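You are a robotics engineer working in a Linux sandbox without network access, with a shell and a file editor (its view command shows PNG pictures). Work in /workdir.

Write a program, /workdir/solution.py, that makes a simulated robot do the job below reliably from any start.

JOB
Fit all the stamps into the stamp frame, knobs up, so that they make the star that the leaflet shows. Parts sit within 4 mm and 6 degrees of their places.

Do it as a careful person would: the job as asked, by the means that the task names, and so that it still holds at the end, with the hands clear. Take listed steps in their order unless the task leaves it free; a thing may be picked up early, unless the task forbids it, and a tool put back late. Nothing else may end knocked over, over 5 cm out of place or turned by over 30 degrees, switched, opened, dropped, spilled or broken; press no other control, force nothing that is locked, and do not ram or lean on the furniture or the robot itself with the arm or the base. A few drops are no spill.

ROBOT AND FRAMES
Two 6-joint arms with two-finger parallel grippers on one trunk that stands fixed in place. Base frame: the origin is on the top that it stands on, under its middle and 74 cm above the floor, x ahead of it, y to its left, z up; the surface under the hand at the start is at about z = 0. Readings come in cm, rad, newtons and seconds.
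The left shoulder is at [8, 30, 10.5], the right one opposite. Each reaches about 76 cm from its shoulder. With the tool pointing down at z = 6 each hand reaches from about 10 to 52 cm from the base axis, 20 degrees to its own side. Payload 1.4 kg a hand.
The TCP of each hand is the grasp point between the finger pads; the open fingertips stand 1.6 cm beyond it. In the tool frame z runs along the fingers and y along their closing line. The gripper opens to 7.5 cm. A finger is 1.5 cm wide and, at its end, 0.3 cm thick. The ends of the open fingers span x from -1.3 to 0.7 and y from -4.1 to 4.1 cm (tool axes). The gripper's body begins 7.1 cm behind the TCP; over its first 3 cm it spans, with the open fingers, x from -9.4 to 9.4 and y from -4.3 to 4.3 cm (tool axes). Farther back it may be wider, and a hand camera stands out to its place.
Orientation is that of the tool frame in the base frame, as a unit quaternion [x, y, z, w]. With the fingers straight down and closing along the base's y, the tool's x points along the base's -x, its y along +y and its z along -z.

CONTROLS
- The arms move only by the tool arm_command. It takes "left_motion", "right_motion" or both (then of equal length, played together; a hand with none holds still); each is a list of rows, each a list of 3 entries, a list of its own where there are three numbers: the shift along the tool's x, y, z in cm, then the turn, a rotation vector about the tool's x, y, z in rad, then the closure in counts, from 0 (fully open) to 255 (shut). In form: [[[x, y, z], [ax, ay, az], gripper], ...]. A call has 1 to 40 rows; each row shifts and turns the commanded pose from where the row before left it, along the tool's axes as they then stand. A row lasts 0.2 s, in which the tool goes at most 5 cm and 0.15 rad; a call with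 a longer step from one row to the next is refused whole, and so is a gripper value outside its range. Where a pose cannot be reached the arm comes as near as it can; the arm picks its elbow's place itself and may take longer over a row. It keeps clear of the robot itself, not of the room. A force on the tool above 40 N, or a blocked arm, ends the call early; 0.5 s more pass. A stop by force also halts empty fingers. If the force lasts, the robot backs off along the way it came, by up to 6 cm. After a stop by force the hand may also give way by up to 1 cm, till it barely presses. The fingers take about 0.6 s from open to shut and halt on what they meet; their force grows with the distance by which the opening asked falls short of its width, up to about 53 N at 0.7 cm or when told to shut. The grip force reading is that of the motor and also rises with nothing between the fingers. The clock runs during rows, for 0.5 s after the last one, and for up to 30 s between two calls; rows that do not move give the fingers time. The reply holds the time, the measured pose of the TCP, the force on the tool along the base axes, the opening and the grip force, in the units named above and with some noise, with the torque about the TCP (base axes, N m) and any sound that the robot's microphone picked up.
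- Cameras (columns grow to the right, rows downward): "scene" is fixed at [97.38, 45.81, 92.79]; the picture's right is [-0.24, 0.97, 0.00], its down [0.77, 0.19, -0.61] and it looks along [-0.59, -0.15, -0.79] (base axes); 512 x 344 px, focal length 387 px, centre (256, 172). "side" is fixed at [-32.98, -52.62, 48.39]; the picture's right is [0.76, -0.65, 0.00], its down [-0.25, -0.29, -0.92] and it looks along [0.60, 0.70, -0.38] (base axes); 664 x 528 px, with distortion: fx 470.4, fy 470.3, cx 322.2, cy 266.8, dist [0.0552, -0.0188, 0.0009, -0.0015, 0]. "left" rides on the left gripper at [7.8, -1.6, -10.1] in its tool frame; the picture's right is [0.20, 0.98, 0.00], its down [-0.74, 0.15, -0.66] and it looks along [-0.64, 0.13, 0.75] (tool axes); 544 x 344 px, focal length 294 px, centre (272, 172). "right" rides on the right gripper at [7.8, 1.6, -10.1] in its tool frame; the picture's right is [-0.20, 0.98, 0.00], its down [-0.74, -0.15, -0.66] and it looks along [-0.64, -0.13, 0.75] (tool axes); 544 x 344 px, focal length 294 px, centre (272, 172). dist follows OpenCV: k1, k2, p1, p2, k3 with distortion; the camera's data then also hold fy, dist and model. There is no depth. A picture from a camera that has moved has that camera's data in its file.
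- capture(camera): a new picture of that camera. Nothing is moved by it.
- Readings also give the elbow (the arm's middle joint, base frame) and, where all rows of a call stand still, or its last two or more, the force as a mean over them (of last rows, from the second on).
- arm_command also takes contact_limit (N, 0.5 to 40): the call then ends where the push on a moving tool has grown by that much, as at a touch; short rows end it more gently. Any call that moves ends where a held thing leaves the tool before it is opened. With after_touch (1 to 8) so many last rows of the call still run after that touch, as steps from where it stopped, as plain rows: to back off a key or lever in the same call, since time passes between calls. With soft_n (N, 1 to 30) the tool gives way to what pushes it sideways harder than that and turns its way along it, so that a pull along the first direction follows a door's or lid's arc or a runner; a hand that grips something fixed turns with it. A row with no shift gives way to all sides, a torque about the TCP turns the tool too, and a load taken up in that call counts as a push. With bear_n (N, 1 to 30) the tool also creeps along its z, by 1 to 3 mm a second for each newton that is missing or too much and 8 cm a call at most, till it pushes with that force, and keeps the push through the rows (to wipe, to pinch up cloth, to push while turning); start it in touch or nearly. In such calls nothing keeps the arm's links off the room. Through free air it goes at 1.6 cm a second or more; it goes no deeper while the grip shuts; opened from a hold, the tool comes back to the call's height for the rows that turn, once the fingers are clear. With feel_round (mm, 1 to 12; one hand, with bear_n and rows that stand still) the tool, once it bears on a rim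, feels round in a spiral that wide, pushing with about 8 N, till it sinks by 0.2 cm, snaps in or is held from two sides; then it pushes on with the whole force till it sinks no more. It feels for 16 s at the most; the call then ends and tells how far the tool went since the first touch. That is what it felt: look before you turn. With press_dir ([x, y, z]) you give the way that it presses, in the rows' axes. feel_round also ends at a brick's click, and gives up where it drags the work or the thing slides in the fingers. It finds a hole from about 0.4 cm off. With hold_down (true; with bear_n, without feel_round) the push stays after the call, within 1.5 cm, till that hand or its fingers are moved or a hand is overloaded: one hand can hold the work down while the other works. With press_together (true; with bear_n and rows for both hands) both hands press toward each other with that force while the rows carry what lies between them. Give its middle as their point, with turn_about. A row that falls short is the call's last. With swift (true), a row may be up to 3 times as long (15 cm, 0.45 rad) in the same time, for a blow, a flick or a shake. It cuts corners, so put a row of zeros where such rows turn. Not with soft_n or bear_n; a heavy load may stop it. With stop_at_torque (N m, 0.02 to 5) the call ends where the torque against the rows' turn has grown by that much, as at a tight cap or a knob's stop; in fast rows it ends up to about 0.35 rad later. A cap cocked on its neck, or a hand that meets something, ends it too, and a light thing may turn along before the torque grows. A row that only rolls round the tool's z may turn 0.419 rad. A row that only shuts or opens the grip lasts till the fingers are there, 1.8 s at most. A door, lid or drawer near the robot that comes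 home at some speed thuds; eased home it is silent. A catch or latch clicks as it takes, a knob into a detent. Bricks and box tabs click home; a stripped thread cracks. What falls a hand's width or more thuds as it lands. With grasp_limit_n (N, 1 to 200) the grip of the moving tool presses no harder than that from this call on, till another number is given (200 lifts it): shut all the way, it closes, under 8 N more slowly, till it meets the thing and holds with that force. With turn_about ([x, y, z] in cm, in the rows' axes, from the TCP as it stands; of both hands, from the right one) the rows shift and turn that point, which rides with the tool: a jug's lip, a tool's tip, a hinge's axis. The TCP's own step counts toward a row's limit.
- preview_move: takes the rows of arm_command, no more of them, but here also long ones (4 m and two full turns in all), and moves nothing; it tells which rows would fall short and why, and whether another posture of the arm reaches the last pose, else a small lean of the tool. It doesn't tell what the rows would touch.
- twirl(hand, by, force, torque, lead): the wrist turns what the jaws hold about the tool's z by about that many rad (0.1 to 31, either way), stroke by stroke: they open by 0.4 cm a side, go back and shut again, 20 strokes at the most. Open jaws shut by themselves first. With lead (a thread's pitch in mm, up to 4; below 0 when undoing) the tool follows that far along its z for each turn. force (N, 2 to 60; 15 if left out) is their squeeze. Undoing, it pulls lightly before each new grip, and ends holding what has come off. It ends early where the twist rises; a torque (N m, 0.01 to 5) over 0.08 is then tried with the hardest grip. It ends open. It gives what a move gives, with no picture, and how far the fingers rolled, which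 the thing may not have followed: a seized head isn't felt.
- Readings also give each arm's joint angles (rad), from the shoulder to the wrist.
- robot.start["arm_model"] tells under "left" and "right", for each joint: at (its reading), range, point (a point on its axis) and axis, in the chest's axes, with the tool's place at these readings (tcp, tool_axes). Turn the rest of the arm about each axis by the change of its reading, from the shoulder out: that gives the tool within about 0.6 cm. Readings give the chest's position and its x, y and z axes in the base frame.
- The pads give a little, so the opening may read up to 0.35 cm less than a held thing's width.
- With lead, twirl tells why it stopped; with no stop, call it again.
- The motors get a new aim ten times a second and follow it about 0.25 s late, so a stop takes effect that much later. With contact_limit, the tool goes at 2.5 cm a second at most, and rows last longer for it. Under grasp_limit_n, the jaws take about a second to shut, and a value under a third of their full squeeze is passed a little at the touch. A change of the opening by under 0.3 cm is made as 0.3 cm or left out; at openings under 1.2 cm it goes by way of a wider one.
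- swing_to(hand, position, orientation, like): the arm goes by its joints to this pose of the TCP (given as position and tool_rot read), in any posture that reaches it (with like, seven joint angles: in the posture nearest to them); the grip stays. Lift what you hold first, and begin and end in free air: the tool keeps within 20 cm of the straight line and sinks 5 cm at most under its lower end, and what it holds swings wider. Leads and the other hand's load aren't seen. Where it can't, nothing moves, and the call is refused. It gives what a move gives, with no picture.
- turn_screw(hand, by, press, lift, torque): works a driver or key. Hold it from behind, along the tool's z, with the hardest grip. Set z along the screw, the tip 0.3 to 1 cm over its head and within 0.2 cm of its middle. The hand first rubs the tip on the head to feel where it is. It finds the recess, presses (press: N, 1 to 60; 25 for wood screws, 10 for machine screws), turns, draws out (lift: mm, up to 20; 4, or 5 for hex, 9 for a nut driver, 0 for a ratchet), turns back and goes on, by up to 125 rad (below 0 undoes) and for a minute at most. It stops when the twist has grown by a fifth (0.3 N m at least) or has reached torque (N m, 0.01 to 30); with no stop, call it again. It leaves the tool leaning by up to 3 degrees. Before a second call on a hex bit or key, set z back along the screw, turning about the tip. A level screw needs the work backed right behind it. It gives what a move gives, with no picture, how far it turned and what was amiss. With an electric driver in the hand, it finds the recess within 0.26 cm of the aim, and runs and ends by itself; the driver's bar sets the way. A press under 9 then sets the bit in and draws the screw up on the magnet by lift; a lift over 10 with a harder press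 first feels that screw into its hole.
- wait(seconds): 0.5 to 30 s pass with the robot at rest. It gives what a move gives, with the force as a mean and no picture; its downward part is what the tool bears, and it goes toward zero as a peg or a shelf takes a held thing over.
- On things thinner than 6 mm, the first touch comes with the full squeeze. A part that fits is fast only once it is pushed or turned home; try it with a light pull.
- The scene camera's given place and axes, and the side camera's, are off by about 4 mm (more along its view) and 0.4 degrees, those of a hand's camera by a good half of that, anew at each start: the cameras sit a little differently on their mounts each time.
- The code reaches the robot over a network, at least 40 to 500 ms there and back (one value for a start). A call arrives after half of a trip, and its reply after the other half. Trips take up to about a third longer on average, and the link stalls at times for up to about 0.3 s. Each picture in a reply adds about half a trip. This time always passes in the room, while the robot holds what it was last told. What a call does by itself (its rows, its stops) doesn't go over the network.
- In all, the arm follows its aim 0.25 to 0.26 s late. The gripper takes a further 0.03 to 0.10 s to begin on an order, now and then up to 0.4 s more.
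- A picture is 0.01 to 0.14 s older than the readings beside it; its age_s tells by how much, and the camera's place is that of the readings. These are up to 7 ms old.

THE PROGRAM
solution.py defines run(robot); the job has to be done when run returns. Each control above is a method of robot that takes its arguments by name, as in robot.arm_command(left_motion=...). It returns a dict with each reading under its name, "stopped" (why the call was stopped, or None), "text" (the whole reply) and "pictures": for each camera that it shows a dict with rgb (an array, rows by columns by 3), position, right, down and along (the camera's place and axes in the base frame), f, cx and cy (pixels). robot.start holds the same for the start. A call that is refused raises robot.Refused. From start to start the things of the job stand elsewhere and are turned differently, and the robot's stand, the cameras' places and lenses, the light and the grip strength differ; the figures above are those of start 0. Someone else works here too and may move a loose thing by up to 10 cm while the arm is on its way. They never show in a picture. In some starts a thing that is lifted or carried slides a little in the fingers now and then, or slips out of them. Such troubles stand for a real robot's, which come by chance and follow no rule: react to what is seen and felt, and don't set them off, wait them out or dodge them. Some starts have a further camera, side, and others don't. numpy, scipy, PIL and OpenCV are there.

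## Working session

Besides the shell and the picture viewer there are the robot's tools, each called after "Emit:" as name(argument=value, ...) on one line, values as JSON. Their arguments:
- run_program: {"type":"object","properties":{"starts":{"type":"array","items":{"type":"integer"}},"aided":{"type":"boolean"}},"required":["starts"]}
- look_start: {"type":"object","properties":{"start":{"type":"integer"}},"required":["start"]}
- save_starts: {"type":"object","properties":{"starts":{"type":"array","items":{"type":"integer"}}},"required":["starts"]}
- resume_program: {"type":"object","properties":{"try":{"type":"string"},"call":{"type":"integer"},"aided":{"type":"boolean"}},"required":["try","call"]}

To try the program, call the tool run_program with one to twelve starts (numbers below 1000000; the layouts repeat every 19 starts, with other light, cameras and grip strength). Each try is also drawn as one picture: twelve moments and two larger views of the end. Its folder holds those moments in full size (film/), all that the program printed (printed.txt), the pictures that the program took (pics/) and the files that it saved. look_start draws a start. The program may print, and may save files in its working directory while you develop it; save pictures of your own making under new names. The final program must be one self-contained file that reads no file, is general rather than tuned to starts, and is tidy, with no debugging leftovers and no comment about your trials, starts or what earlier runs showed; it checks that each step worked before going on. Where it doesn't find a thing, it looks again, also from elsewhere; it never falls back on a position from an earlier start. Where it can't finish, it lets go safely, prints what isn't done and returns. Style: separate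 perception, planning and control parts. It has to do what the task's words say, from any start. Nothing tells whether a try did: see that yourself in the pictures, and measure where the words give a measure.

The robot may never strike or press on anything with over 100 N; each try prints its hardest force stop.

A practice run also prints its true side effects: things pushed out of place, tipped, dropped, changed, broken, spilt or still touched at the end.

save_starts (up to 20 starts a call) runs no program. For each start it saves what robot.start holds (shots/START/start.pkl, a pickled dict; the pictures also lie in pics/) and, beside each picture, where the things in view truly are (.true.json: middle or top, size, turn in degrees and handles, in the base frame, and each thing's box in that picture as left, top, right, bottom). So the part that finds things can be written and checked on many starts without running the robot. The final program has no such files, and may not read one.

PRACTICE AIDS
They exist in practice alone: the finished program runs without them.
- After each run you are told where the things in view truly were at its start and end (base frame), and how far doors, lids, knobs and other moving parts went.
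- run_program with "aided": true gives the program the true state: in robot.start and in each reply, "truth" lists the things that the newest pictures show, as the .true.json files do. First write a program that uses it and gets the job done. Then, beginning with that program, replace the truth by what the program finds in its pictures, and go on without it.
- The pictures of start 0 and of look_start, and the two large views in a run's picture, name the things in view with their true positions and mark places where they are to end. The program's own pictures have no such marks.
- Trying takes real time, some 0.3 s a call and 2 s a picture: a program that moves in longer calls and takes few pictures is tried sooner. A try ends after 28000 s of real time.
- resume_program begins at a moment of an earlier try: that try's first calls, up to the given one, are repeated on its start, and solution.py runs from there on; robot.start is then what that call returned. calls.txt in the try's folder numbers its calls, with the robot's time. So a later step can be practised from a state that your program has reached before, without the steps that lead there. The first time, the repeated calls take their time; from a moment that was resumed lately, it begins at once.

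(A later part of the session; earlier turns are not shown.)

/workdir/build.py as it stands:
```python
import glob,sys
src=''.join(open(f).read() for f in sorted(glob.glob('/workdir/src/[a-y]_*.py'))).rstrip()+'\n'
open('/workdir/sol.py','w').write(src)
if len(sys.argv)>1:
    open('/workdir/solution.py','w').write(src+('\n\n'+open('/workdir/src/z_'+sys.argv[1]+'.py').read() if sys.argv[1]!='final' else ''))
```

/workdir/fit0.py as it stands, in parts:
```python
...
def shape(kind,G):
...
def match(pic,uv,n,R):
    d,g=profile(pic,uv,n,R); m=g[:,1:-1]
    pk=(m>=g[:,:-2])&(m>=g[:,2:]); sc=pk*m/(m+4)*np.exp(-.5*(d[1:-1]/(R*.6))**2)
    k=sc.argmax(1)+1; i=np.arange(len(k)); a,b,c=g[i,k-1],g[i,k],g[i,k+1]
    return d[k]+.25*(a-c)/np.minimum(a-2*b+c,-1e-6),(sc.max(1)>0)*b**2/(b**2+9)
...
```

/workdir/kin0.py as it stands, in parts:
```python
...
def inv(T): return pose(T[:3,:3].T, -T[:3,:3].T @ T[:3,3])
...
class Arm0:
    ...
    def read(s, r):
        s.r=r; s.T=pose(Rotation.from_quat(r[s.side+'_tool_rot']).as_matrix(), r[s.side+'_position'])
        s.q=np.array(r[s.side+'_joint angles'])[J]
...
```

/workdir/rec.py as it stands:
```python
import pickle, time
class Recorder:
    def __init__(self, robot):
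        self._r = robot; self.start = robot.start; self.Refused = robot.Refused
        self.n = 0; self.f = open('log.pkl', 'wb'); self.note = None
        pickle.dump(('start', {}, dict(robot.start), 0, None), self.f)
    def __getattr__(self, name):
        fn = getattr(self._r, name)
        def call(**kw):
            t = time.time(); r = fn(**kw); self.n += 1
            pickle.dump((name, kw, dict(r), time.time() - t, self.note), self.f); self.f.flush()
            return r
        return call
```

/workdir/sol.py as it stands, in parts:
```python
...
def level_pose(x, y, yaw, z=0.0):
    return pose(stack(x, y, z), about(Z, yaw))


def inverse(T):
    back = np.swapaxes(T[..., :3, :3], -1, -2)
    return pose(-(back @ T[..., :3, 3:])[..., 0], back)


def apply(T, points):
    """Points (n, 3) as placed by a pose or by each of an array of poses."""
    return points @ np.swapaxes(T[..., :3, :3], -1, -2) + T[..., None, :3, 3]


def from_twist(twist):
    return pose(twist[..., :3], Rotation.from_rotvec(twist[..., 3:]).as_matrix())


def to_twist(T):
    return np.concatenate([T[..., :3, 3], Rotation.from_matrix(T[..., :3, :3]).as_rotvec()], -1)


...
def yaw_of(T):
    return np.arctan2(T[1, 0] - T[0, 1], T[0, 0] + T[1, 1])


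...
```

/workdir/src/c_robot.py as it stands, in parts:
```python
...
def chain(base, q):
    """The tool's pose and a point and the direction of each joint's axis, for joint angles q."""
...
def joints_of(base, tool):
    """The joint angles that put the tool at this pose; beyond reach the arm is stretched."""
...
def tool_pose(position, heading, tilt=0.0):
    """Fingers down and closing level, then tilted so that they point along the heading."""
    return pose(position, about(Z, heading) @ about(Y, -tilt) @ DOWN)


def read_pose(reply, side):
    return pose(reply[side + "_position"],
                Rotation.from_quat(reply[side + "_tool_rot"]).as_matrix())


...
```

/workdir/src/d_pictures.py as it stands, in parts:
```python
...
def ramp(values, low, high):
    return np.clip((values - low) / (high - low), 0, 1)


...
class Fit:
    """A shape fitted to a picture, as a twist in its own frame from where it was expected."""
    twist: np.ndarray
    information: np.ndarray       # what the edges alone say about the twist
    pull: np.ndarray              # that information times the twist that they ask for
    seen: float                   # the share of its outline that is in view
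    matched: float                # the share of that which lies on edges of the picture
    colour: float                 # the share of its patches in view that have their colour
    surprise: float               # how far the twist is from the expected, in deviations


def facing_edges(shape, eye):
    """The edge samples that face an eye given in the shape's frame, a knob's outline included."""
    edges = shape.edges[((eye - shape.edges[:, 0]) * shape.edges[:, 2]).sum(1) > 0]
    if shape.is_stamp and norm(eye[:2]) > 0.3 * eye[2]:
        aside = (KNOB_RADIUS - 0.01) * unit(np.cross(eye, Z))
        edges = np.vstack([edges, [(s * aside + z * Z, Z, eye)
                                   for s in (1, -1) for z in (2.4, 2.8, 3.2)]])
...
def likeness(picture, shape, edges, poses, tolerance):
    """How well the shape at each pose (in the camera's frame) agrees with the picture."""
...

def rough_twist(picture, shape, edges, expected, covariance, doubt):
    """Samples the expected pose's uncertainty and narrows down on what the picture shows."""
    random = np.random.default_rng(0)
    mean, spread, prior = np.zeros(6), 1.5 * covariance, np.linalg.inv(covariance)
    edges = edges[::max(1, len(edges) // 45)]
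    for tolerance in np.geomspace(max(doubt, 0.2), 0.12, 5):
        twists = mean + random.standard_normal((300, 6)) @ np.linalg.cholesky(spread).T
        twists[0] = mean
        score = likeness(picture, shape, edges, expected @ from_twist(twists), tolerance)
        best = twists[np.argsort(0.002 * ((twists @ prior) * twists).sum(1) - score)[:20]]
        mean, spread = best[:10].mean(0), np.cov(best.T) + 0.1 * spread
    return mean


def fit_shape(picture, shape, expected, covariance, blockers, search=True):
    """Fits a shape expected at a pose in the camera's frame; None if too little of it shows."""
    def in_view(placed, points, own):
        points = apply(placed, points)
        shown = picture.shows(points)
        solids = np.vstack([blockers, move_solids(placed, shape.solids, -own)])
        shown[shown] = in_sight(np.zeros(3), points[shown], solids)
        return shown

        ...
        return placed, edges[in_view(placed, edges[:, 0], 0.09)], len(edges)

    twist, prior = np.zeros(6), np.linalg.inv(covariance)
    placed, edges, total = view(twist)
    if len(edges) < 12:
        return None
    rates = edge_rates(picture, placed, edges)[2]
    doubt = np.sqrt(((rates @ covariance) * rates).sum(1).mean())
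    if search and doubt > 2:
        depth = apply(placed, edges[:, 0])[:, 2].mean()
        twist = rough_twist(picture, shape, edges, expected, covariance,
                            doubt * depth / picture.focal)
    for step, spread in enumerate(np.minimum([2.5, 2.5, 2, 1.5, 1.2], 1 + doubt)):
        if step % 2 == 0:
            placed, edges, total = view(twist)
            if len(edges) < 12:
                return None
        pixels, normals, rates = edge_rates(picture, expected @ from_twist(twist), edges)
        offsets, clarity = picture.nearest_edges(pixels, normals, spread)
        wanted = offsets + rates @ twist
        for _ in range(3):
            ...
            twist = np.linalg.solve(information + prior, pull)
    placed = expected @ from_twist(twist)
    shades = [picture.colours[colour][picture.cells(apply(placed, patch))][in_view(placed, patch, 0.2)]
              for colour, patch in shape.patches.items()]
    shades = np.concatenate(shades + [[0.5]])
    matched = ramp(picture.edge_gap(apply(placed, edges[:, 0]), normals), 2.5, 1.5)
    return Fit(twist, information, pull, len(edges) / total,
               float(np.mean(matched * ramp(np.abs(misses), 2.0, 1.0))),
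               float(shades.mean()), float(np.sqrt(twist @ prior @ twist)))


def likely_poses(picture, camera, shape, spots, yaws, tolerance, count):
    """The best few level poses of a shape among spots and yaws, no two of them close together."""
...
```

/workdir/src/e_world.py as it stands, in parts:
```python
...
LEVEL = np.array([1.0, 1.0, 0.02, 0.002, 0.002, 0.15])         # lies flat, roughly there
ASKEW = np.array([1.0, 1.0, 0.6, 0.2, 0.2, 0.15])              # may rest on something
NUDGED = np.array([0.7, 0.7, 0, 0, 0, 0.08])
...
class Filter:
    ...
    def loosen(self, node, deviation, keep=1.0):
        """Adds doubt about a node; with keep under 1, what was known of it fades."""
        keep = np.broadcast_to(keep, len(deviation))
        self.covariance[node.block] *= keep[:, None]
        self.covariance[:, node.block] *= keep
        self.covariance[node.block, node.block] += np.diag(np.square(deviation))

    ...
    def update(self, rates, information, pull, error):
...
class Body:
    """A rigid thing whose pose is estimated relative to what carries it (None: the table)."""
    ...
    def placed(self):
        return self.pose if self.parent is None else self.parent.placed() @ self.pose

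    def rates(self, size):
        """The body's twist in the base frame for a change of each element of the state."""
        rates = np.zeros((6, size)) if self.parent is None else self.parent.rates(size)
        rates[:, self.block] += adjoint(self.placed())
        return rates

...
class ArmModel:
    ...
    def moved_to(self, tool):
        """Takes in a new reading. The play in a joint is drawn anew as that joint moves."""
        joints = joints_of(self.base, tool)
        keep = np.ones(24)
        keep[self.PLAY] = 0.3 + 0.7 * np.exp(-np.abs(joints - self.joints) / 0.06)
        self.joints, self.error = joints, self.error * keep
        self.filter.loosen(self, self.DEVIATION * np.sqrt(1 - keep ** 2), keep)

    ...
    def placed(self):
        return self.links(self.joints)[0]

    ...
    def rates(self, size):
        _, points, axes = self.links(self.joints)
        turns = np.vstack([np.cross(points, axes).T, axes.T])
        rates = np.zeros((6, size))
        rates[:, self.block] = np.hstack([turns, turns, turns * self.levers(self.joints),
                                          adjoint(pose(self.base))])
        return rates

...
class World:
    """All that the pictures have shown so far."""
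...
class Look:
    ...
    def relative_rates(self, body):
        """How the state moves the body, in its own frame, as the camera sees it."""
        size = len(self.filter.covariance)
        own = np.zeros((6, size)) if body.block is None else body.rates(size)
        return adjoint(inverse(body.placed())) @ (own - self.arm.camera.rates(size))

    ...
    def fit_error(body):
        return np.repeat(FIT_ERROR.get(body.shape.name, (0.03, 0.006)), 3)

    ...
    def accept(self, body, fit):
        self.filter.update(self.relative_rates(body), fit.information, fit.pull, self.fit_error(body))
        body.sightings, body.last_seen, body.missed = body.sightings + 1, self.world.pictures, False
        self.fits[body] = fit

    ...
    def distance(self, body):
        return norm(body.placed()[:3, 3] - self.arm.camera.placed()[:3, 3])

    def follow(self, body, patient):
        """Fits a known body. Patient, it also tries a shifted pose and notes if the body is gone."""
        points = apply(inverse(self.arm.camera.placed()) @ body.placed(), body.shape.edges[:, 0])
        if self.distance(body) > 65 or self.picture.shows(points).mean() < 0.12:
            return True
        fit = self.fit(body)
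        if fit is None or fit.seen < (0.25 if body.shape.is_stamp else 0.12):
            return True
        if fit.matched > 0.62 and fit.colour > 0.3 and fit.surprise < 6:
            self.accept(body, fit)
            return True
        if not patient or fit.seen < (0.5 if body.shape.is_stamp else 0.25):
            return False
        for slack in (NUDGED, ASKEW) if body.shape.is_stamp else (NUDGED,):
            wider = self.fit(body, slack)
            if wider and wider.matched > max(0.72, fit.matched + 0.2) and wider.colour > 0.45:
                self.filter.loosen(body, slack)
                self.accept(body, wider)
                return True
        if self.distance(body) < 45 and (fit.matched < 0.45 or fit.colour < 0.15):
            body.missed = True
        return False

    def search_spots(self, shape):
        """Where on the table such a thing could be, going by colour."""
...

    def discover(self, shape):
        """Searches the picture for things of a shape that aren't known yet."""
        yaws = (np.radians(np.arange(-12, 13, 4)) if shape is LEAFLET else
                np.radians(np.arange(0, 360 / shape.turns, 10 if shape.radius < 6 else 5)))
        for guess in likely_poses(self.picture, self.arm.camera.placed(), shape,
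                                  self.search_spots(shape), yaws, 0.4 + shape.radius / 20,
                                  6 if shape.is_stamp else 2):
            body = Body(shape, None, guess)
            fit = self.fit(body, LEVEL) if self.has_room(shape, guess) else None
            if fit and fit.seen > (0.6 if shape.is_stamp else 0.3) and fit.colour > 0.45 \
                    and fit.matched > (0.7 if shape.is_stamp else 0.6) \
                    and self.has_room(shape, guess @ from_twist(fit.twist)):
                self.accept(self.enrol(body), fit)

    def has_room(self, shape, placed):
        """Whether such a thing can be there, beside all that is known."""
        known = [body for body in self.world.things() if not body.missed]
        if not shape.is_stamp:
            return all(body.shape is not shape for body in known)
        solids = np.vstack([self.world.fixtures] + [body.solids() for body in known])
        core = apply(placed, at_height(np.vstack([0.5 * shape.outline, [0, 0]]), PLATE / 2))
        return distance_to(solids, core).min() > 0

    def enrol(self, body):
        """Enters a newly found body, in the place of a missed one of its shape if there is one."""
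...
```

View /workdir/v/a.png

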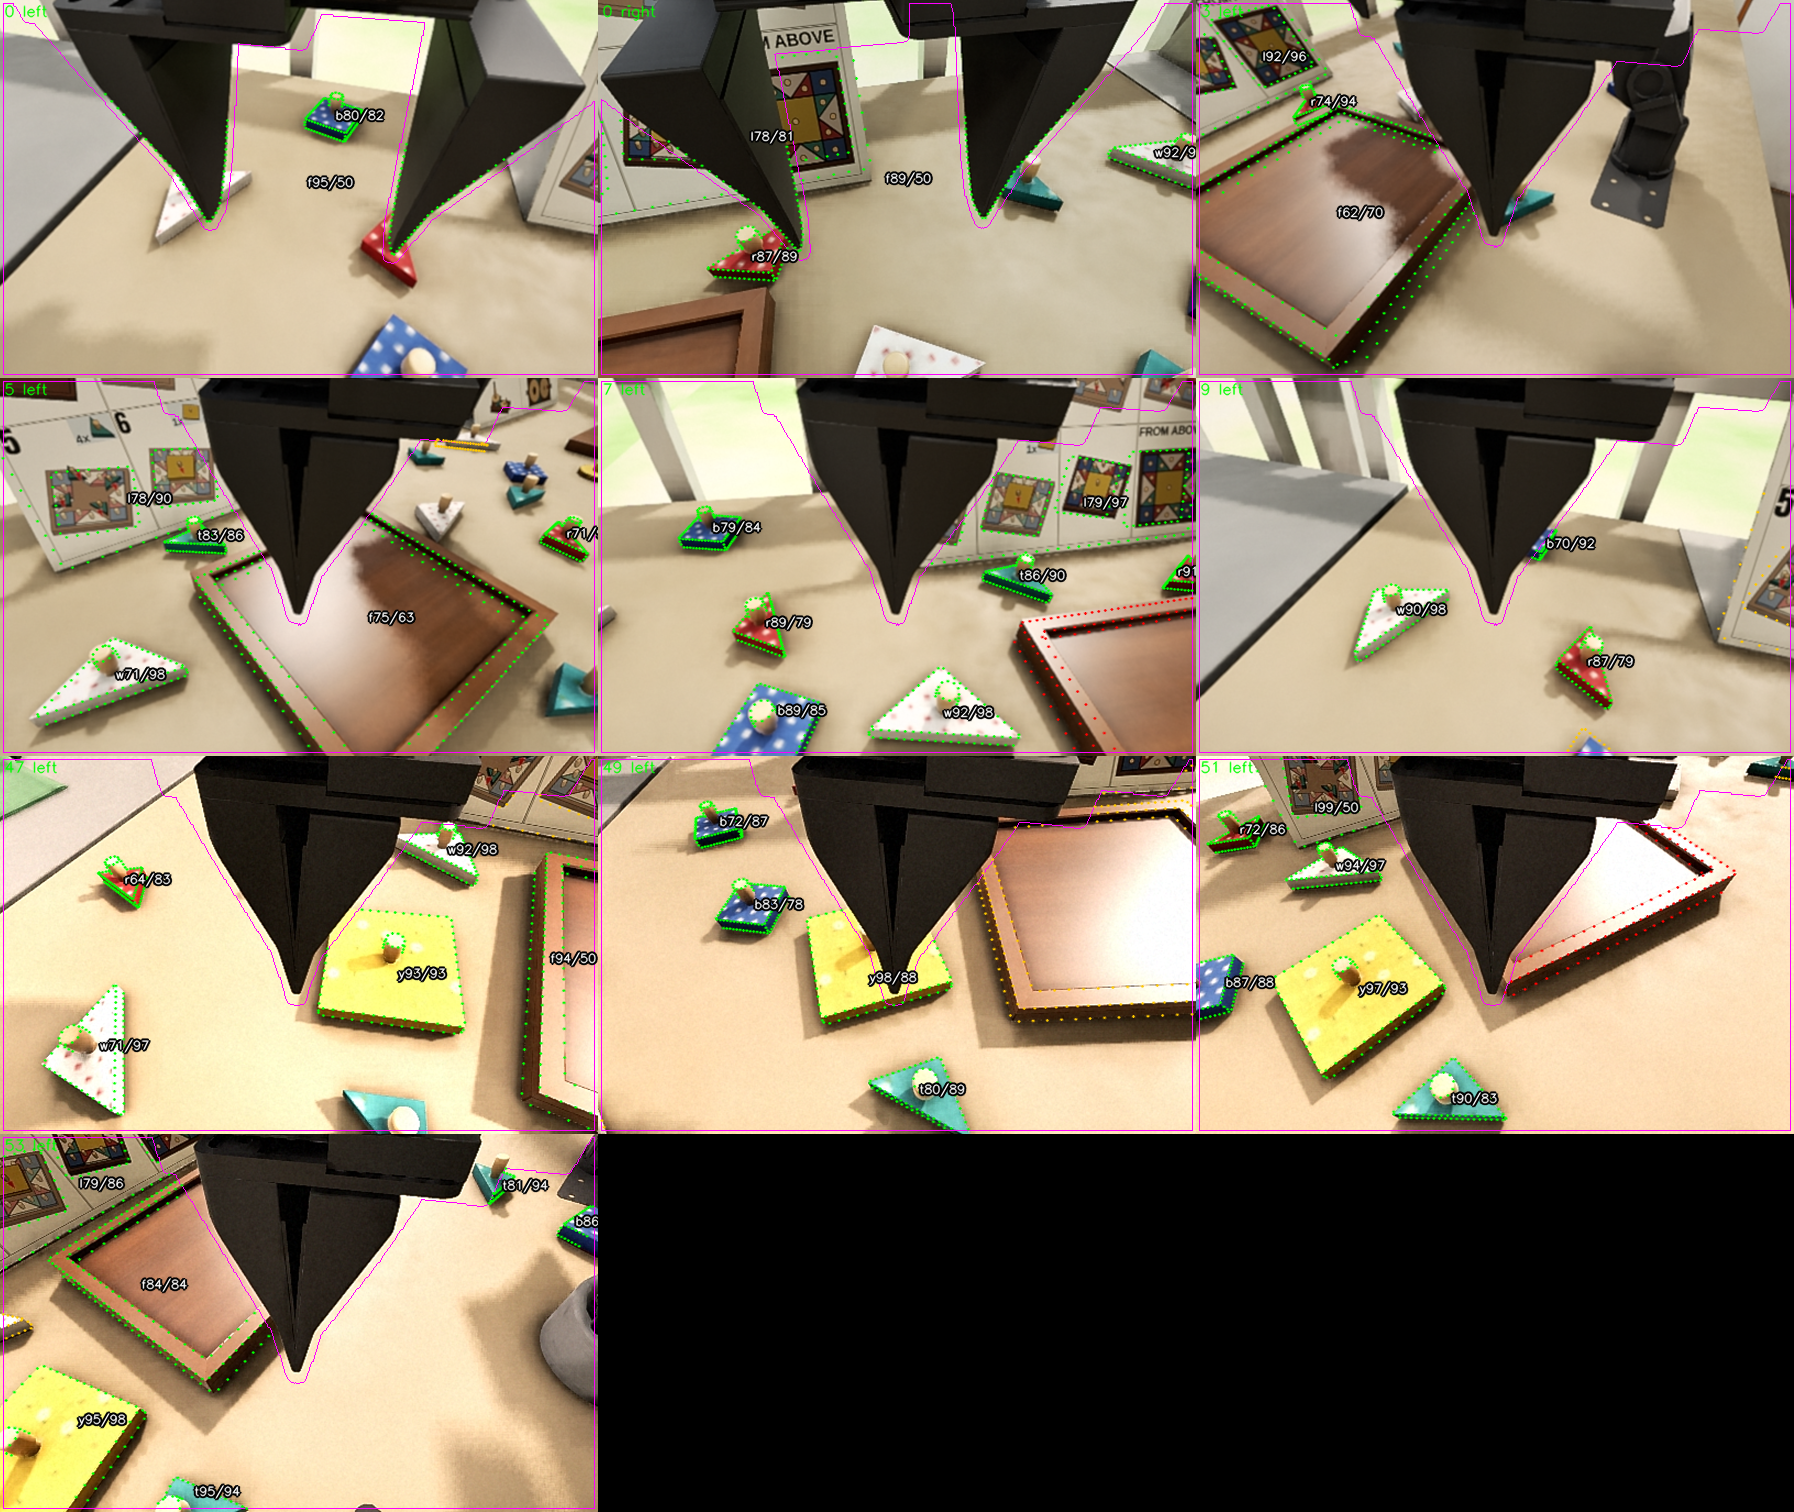

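```bash
cd /workdir; cat > ed.py <<'E'
def sub(f,a,b):
    f='/workdir/src/'+f if '/' not in f else f
    s=open(f).read(); assert s.count(a)==1,(f,s.count(a),a); open(f,'w').write(s.replace(a,b))
def between(f,a,b,new):
    f='/workdir/src/'+f if '/' not in f else f
    s=open(f).read(); i=s.index(a); j=s.index(b,i) if b else len(s); open(f,'w').write(s[:i]+new+s[j:])
E
python3 - <<'E'
from ed import *
f='d_pictures.py'
between(f,'def rough_twist','def fit_shape','''def rough_twist(picture, shape, edges, expected, covariance, rates, doubt):
    """Scatters twists over the uncertainty, then again and again closer round the best of them."""
    random = np.random.default_rng(0)
    prior, stiffness = np.linalg.inv(covariance), rates.T @ rates / len(rates)
    size = apply(expected, edges[:, 0])[:, 2].mean() / picture.focal
    edges, best, spread = edges[::max(1, len(edges) // 45)], np.zeros((1, 6)), 1.5 * covariance
    for pixels in np.geomspace(doubt, 1, 3 + int(1.3 * np.log2(doubt))):
        scatter = random.standard_normal((int(min(150 + 20 * pixels, 600)), 6))
        twists = np.vstack([best, np.resize(best, scatter.shape) + scatter @ np.linalg.cholesky(spread).T])
        score = likeness(picture, shape, edges, expected @ from_twist(twists), 0.7 * pixels * size)
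        best = twists[np.argsort(0.002 * ((twists @ prior) * twists).sum(1) - score)[:len(twists) // 20]]
        spread = np.linalg.inv(3 * prior + stiffness / (0.3 * pixels) ** 2)
    return best[0]


''')
sub(f,'''    if search and doubt > 2:
        depth = apply(placed, edges[:, 0])[:, 2].mean()
        twist = rough_twist(picture, shape, edges, expected, covariance,
                            doubt * depth / picture.focal)
''','''    if doubt > 2:
        twist = rough_twist(picture, shape, edges, expected, covariance, rates, doubt)
''')
sub(f,"covariance, blockers, search=True)","covariance, blockers)")
sub(f,"float(shades.mean()), float(np.sqrt(twist @ prior @ twist)))","float(shades.mean()), float(np.sqrt(twist @ prior @ twist)), doubt)")
sub(f,'''in deviations
''','''in deviations
    doubt: float                  # how many pixels off it could have been expected

    @property
    def convincing(self):
        """The wider the search and the poorer the colour (as in glare), the more must match."""
        needed = 0.55 + 0.13 * ramp(self.doubt, 2, 8) + 0.12 * ramp(self.colour, 0.5, 0.2)
        return self.matched > needed and self.surprise < 6
''')
f='e_world.py'
sub(f,'''        self.filter.update(self.relative_rates(body), fit.information, fit.pull, self.fit_error(body))
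''','''        distrust = 1 + 20 * max(0, 0.8 - fit.matched) + 2 * (body.sightings == 0)
        self.filter.update(self.relative_rates(body), fit.information, fit.pull,
                           distrust * self.fit_error(body))
''')
sub(f,"if fit.matched > 0.62 and fit.colour > 0.3 and fit.surprise < 6:","if fit.convincing:")
sub(f,'''        for slack in (NUDGED, ASKEW) if body.shape.is_stamp else (NUDGED,):
            wider = self.fit(body, slack)
            if wider and wider.matched > max(0.72, fit.matched + 0.2) and wider.colour > 0.45:
                self.filter.loosen(body, slack)
                self.accept(body, wider)
                return True
        if self.distance(body) < 45 and (fit.matched < 0.45 or fit.colour < 0.15):
''','''        wider = self.fit(body, NUDGED)
        if wider and wider.convincing and wider.matched > fit.matched + 0.2:
            self.filter.loosen(body, NUDGED)
            self.accept(body, wider)
            return True
        if self.distance(body) < 45 and fit.matched < 0.4 + 0.15 * (fit.colour < 0.15):
''')
between(f,"        for guess in likely_poses","    def has_room",'''        finds = []
        for guess in likely_poses(self.picture, self.arm.camera.placed(), shape,
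                                  self.search_spots(shape), yaws, 0.4 + shape.radius / 20,
                                  6 if shape.is_stamp else 3):
            fit = self.fit(Body(shape, None, guess), LEVEL)
            if fit and fit.convincing and fit.colour > 0.35 and fit.seen > (0.6 if shape.is_stamp else 0.3):
                finds.append((fit.matched, guess @ from_twist(fit.twist)))
        for _, found in sorted(finds, key=lambda find: -find[0]):
            body = Body(shape, None, level_pose(*found[:2, 3], yaw_of(found)))
            fit = self.fit(body, LEVEL) if self.has_room(shape, found) else None
            if fit and fit.convincing:
                self.accept(self.enrol(body), fit)

''')
sub(f,'''    def discover(self, shape):
        """Searches the picture for things of a shape that aren't known yet."""
''','''    def discover(self, shape):
        """Searches the picture for things of a shape that aren't known yet."""
        if not shape.is_stamp and not self.has_room(shape, None):
            return
''')
sub(f,'''        self.filter.loosen(self, self.DEVIATION * np.sqrt(1 - keep ** 2), keep)''','''        drift = 0.02 * min(1, moved.max())
        self.filter.loosen(self, self.DEVIATION * np.sqrt(1 - keep ** 2 + drift ** 2), keep)''')
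sub(f,'''        keep = np.ones(24)
        keep[self.PLAY] = 0.3 + 0.7 * np.exp(-np.abs(joints - self.joints) / 0.06)''','''        keep, moved = np.ones(24), np.abs(joints - self.joints)
        keep[self.PLAY] = 0.3 + 0.7 * np.exp(-moved / 0.06)''')
E
python3 build.py; for s in 0 5 6 12; do python3 p1.py runs/004_start$s 0 0 > v/o$s.txt; head -12 v/o$s.txt; grep -c "missed \['" v/o$s.txt; tail -22 v/o$s.txt | grep -v "^\(blue\|red\|teal\)"; done
```

```text
0 l 1.02s 0 fi*92 le*82 fr*78 | missed []
0 r 0.76s 1 fi*90 bl*85 | missed []
3 r 0.70s 3 le96 wh*96 te*83 | missed []
5 r 0.67s 6 wh87 fr97 bl91 wh*94 re*82 te*95 | missed []
7 r 0.56s 7 fr93 wh95 te91 wh100 le93 re*87 | missed []
9 r 0.66s 9 wh89 wh88 bl*88 te*90 | missed []
11 r 0.47s 9 te99 bl91 re85 te86 fr93 bl91 | missed []
13 r 0.54s 9 bl83 te95 wh90 wh89 te93 fr90 | missed []
17 l 0.40s 9 wh91 te95 te92 wh86 bl84 re84 | missed []
19 l 0.48s 9 wh79 fr83 te82 wh93 bl90 te94 le89 | missed []
21 l 0.48s 9 fr72 wh99 re91 le86 | missed []
23 l 0.94s 12 fr79 le76 bl*76 re*84 te*96 | missed []
0
frame 24 [37.   28.34  0.01] -0.2 [ 5.7  -2.06] -0.2
leaflet 17 [53.4  30.22  0.  ] 1.0 [0. 0.] 0.0
white 10 [43.85  4.45  0.  ] -54.1 [ 0.12 -0.07] -0.1
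white 9 [29.18  1.31  0.01] -31.8 [0.12 0.01] 0.2
white 9 [16.89 65.47  0.01] 94.5 [0.16 0.01] 0.5
white 9 [29.14 57.49  0.01] -108.6 [0.22 0.02] 0.4
yellow 7 [12.54 50.66 -0.  ] 30.4 [0. 0.] 0.0
8.699236 ['red']
[-0.57  0.14 -0.03  2.67 -2.24 -2.33] [0.   0.11 0.37 0.37 0.04 0.  ] [ 1.5   0.11 -0.58] [ 0.24 -0.67  0.  ] [-0.05  0.13 -0.26 -0.   -0.   -0.  ] [0.01 0.   0.01]
[ 0.04 -0.12  0.01 -2.21  0.15 -0.41] [ 0.    0.29  0.05  0.02 -0.    0.  ] [-0.84 -0.05 -0.34] [-0.11 -0.5   0.  ] [ 0.22 -0.15 -0.16 -0.    0.   -0.  ] [-0.01  0.    0.  ]
0 l 1.50s 2 fi*93 wh*92 wh*86 | missed []
0 r 1.12s 3 fi*93 bl*85 | missed []
3 r 1.58s 6 bl88 le*81 wh*70 re*77 te*89 | missed []
5 r 1.30s 7 te91 re83 wh85 le86 fr*92 te*91 | missed []
7 r 0.64s 8 fr85 te94 te91 le90 bl*91 | missed []
9 r 0.93s 10 te99 te87 fr89 re83 re*91 te*94 | missed []
11 r 0.82s 11 re93 te95 te87 bl86 fr94 bl78 wh59 wh*90 | missed []
13 r 0.73s 11 te95 re85 wh91 bl85 te90 te86 re84 fr89 | missed []
15 r 0.91s 11 te96 re90 wh55 re69 | missed []
17 r 0.98s 11 te92 bl85 | missed []
21 l 0.85s 11 te82 te91 fr96 re86 wh98 re82 te81 wh81 | missed []
23 l 0.54s 11 fr81 te95 re86 wh76 bl83 le77 | missed []
0
frame 23 [36.06 20.87  0.01] 1.3 [ 0.16 -0.13] 0.3
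leaflet 21 [51.7  21.81  0.  ] 1.2 [0. 0.] 0.0
white 7 [31.57 67.71  0.01] 149.5 [ 0.16 -0.11] -0.5
white 8 [43.87 66.57  0.  ] -71.0 [ 0.15 -0.16] 0.0
white 6 [ 54.43 -18.36   0.  ] -114.4 [-0.01 -0.2 ] -0.4
white 4 [13.54 -7.77  0.  ] 94.6 [ 0.02 -0.04] -0.4
yellow 6 [29.14 44.9   0.  ] 20.3 [0. 0.] 0.0
6.615659 []
[ 0.35  0.39 -0.7  -0.77  0.86  0.53] [0.   0.25 0.4  0.38 0.03 0.  ] [-0.27 -0.07 -0.52] [-0.11 -0.81  0.  ] [ 0.42  0.24  0.06 -0.    0.   -0.  ] [ 0.   -0.01 -0.  ]
[-0.03 -0.27 -0.13 -0.65 -0.81 -1.1 ] [ 0.    0.44  0.09  0.05 -0.    0.  ] [-0.18  0.06 -0.58] [-0.08 -0.96  0.  ] [-0.12 -0.12 -0.25 -0.   -0.   -0.  ] [0.   0.01 0.01]
0 l 1.07s 2 fi*90 bl*80 wh*95 | missed []
0 r 0.93s 4 fi*91 re*84 re*72 | missed []
3 r 0.98s 5 re85 te*86 | missed []
5 r 1.22s 7 te81 re81 le*80 fr*91 wh*84 te*91 | missed []
7 r 0.76s 8 fr80 wh89 wh84 le97 ye*86 | missed []
9 r 0.42s 8 fr82 wh61 le80 | missed []
11 r 1.00s 11 fr90 wh81 le100 bl*87 wh*87 te*84 | missed []
13 r 0.83s 12 te76 wh86 bl76 te78 fr61 te68 bl*76 | missed []
15 r 0.65s 12 wh78 te89 bl77 fr75 re83 re68 | missed []
17 r 0.66s 12 wh85 te67 te92 wh83 | missed []
19 r 0.61s 12 bl89 wh82 te70 re84 te69 re72 | missed []
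21 r 0.59s 12 bl91 re84 | missed []
0
frame 23 [34.24 10.62 -0.01] 3.0 [-0.16  0.22] -0.0
leaflet 18 [51.96 14.75  0.  ] 2.0 [0. 0.] 0.0
white 13 [43.74 31.82  0.  ] -110.0 [-0.28  0.24] -0.0
white 8 [40.88 -8.67 -0.  ] 90.4 [-0.05  0.23] 0.4
yellow 11 [28.05 32.15  0.  ] 17.6 [0. 0.] 0.0
white 6 [ 24.63 -18.94   0.01] -99.3 [-0.05  0.23] -0.3
white 4 [11.93 48.54  0.01] 46.7 [-0.16  0.12] 0.7
5.60326 []
[ 0.67  0.15 -0.04  3.79  2.76 -2.37] [0.   0.19 0.09 0.3  0.07 0.  ] [ 1.43 -0.32 -0.82] [-0.44 -0.45  0.  ] [ 0.04  0.02  0.2   0.   -0.   -0.  ] [ 0.01  0.   -0.01]
[ 0.13  0.32 -0.36  3.35  1.73  1.77] [ 0.    0.16  0.34  0.24 -0.    0.  ] [ 1.42 -0.07 -0.75] [ 0.03 -0.84  0.  ] [-0.04 -0.15 -0.11  0.   -0.   -0.  ] [-0.01  0.01 -0.01]
0 l 1.27s 6 fi*95 bl*82 bl*81 bl*79 bl*79 bl*80 bl*81 | missed []
0 r 1.10s 8 fi*89 le*80 wh*94 re*88 | missed []
3 l 0.88s 8 re73 le92 | missed []
5 l 1.39s 12 le79 fr*88 wh*91 wh*68 re*85 te*85 | missed []
7 l 0.98s 13 wh93 fr79 te94 bl78 bl80 bl80 bl80 bl82 bl82 re94 le80 re*89 | missed []
9 l 0.76s 14 re86 bl71 bl71 bl71 bl71 bl71 bl71 wh*92 | missed []
11 l 0.60s 14 wh91 bl97 bl97 bl97 bl97 bl97 bl97 | missed []
13 l 0.44s 14  | missed []
15 l 0.79s 15 re*94 | missed []
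17 l 0.64s 15 re86 wh89 re85 bl85 bl79 bl81 bl79 bl78 bl79 | missed []
19 l 0.72s 15 re67 re85 wh93 le86 | missed []
21 l 0.94s 16 re82 wh89 fr93 wh81 te76 bl91 bl91 bl91 bl91 bl91 bl91 re85 le95 ye*93 | missed []
0
white 6 [ 48.35 -58.2    0.  ] -140.2 [-0.62 -0.33] -0.2
white 16 [36.9  10.37 -0.  ] -103.8 [-0.19 -0.22] -0.8
white 6 [ 35.72 -28.98   0.01] -75.1 [-0.38 -0.16] -0.1
white 7 [47.6  40.33  0.01] -27.2 [-0.02 -0.23] -0.2
yellow 9 [15.52 13.25  0.  ] 69.1 [0. 0.] 0.0
20.233528 []
[ 0.07  0.04  0.22 -2.79 -0.63  2.99] [ 0.    0.21  0.25 -0.05 -0.01  0.  ] [-0.91  0.12 -0.41] [ 0.32 -1.09  0.  ] [ 0.1  -0.11  0.17 -0.    0.   -0.  ] [ 0.02 -0.   -0.01]
[ 0.62  0.13 -0.57 -3.23  0.83  0.9 ] [ 0.    0.34 -0.02  0.19  0.04  0.  ] [-1.99 -0.17 -0.46] [ 0.03 -0.62  0.  ] [-0.13 -0.1   0.12 -0.   -0.   -0.  ] [ 0.    0.02 -0.01]
```

```bash
cd /workdir; python3 - <<'E'
from ed import *
f='e_world.py'
sub(f,'''            body = Body(shape, None, level_pose(*found[:2, 3], yaw_of(found)))
            fit = self.fit(body, LEVEL) if self.has_room(shape, found) else None
''','''            eye = self.arm.camera.placed()[:3, 3]
            spot = eye + (found[:3, 3] - eye) * eye[2] / (eye[2] - found[2, 3])
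            body = Body(shape, None, level_pose(*spot[:2], yaw_of(found)))
            fit = self.fit(body, LEVEL) if self.has_room(shape, body.pose) else None
''')
E
cat rec.py > src/z_steps.py; cat >> src/z_steps.py <<'E'
def run(robot):
    robot=Recorder(robot); w=World(robot.start); side='left'; m=w.arms[side]; cmd=read_pose(robot.start,side); out=[]
    def go(qs,rest,tag):
        nonlocal cmd; rows=[]
        for T in chain(m.base,np.array(qs))[0]:
            t=to_twist(inverse(cmd)@T); rows.append([t[:3].tolist(),t[3:].tolist(),150]); cmd=T
        r=robot.arm_command(left_motion=rows+[[[0,0,0],[0,0,0],150]]*rest)
        out.append((tag,qs[-1],joints_of(m.base,read_pose(r,side)),r['t'],r['left_wrist_force']))
    rng=np.random.default_rng(1); q=m.joints.copy()
    for p in ([32,30,9],[42,20,9]):
        g=joints_of(m.base,tool_pose(p,0.4)); go(list(np.linspace(q,g,12)[1:]),1,'far'); q=g
        go([q],0,'still'); go([q],0,'still')
        for k in range(36):
            d=rng.normal(size=6)*[.15,.15,.15,.008,.008,.008]*(1 if k%3 else 4)
            q=joints_of(m.base,tool_pose(p,0.4)@from_twist(d)); go([q],k%2,'step')
            if k%6==0: go([q],0,'still')
    pickle.dump(out,open('steps.pkl','wb'))
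E
python3 build.py steps
```

```text
(no output)
```

Emit:
run_program(starts=[3,10], aided=true)

```text
start 3: the program ran to its end; ended at 84 s after 90 calls; force stops 0; side effects: none; picture: runs/005_start3/film.png
truly, at the start (base frame, cm): stamp frame middle [30.8, 20.0, 1.3], turned -89.0 degrees; small square stamp middle [27.9, -11.2, 2.0], turned 167.0 degrees; small square stamp middle [50.2, 61.8, 2.0], turned 158.0 degrees; small square stamp middle [57.0, -10.0, 2.0], turned 28.0 degrees; small square stamp middle [40.6, 52.2, 2.0], turned 162.0 degrees; large triangle stamp middle [10.4, 4.3, 2.0], turned 111.0 degrees; large triangle stamp middle [38.5, 40.5, 2.0], turned -99.0 degrees; large triangle stamp middle [44.0, -0.5, 2.0], turned 82.0 degrees; large triangle stamp middle [11.0, 51.0, 2.0], turned 70.0 degrees; small triangle stamp middle [37.2, -21.2, 2.0], turned -149.0 degrees; small triangle stamp middle [21.1, 63.3, 2.0], turned 97.0 degrees; small triangle stamp middle [25.0, -21.4, 2.0], turned 140.0 degrees; small triangle stamp middle [54.4, 51.8, 2.0], turned 175.0 degrees; small triangle stamp middle [41.8, -12.6, 2.0], turned 26.0 degrees; small triangle stamp middle [47.4, -26.3, 2.0], turned -61.0 degrees; small triangle stamp middle [37.4, 62.7, 2.0], turned 138.0 degrees
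truly, at the end (base frame, cm): stamp frame middle [30.8, 20.0, 1.3], turned -89.0 degrees; small square stamp middle [27.9, -11.2, 2.0], turned 167.0 degrees; small square stamp middle [50.2, 61.8, 2.0], turned 158.0 degrees; small square stamp middle [57.0, -10.0, 2.0], turned 28.0 degrees; small square stamp middle [40.6, 52.2, 2.0], turned 162.0 degrees; large triangle stamp middle [10.4, 4.3, 2.0], turned 111.0 degrees; large triangle stamp middle [38.5, 40.5, 2.0], turned -99.0 degrees; large triangle stamp middle [44.0, -0.5, 2.0], turned 82.0 degrees; large triangle stamp middle [11.0, 51.0, 2.0], turned 70.0 degrees; small triangle stamp middle [37.2, -21.2, 2.0], turned -149.0 degrees; small triangle stamp middle [21.1, 63.3, 2.0], turned 97.0 degrees; small triangle stamp middle [25.0, -21.4, 2.0], turned 140.0 degrees; small triangle stamp middle [54.4, 51.8, 2.0], turned 175.0 degrees; small triangle stamp middle [41.8, -12.6, 2.0], turned 26.0 degrees; small triangle stamp middle [47.4, -26.3, 2.0], turned -61.0 degrees; small triangle stamp middle [37.4, 62.7, 2.0], turned 138.0 degrees

start 10: the program ran to its end; ended at 88 s after 90 calls; force stops 0; side effects: none; picture: runs/005_start10/film.png
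truly, at the start (base frame, cm): stamp frame middle [31.3, -19.6, 1.3], turned -90.0 degrees; small square stamp middle [20.0, -67.4, 2.0], turned 26.0 degrees; small square stamp middle [46.4, 31.3, 2.0], turned -173.0 degrees; small square stamp middle [38.9, -70.3, 2.0], turned 83.0 degrees; small square stamp middle [48.2, 16.2, 2.0], turned -77.0 degrees; large triangle stamp middle [37.7, -53.4, 2.0], turned -65.0 degrees; large triangle stamp middle [11.1, 5.9, 2.0], turned 50.0 degrees; large triangle stamp middle [39.2, -40.6, 2.0], turned 52.0 degrees; large triangle stamp middle [36.7, -0.5, 2.0], turned -92.0 degrees; small triangle stamp middle [28.6, -46.5, 2.0], turned -172.0 degrees; small triangle stamp middle [27.6, 15.7, 2.0], turned 41.0 degrees; small triangle stamp middle [17.0, -37.6, 2.0], turned -147.0 degrees; small triangle stamp middle [38.7, 11.7, 2.0], turned -130.0 degrees; small triangle stamp middle [52.1, -47.0, 2.0], turned -60.0 degrees; small triangle stamp middle [11.4, -51.9, 2.0], turned -179.0 degrees; small triangle stamp middle [44.3, 2.7, 2.0], turned 57.0 degrees
truly, at the end (base frame, cm): stamp frame middle [31.3, -19.6, 1.3], turned -90.0 degrees; small square stamp middle [20.0, -67.4, 2.0], turned 26.0 degrees; small square stamp middle [46.4, 31.3, 2.0], turned -173.0 degrees; small square stamp middle [38.9, -70.3, 2.0], turned 83.0 degrees; small square stamp middle [47.6, 9.9, 2.0], turned -79.0 degrees; large triangle stamp middle [37.7, -53.4, 2.0], turned -65.0 degrees; large triangle stamp middle [11.1, 5.9, 2.0], turned 50.0 degrees; large triangle stamp middle [39.2, -40.6, 2.0], turned 52.0 degrees; large triangle stamp middle [36.7, -0.5, 2.0], turned -92.0 degrees; small triangle stamp middle [28.6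, -46.5, 2.0], turned -172.0 degrees; small triangle stamp middle [27.6, 15.7, 2.0], turned 41.0 degrees; small triangle stamp middle [17.0, -37.6, 2.0], turned -147.0 degrees; small triangle stamp middle [38.7, 11.7, 2.0], turned -130.0 degrees; small triangle stamp middle [52.1, -47.0, 2.0], turned -60.0 degrees; small triangle stamp middle [11.4, -51.9, 2.0], turned -179.0 degrees; small triangle stamp middle [44.3, 2.7, 2.0], turned 57.0 degrees
```

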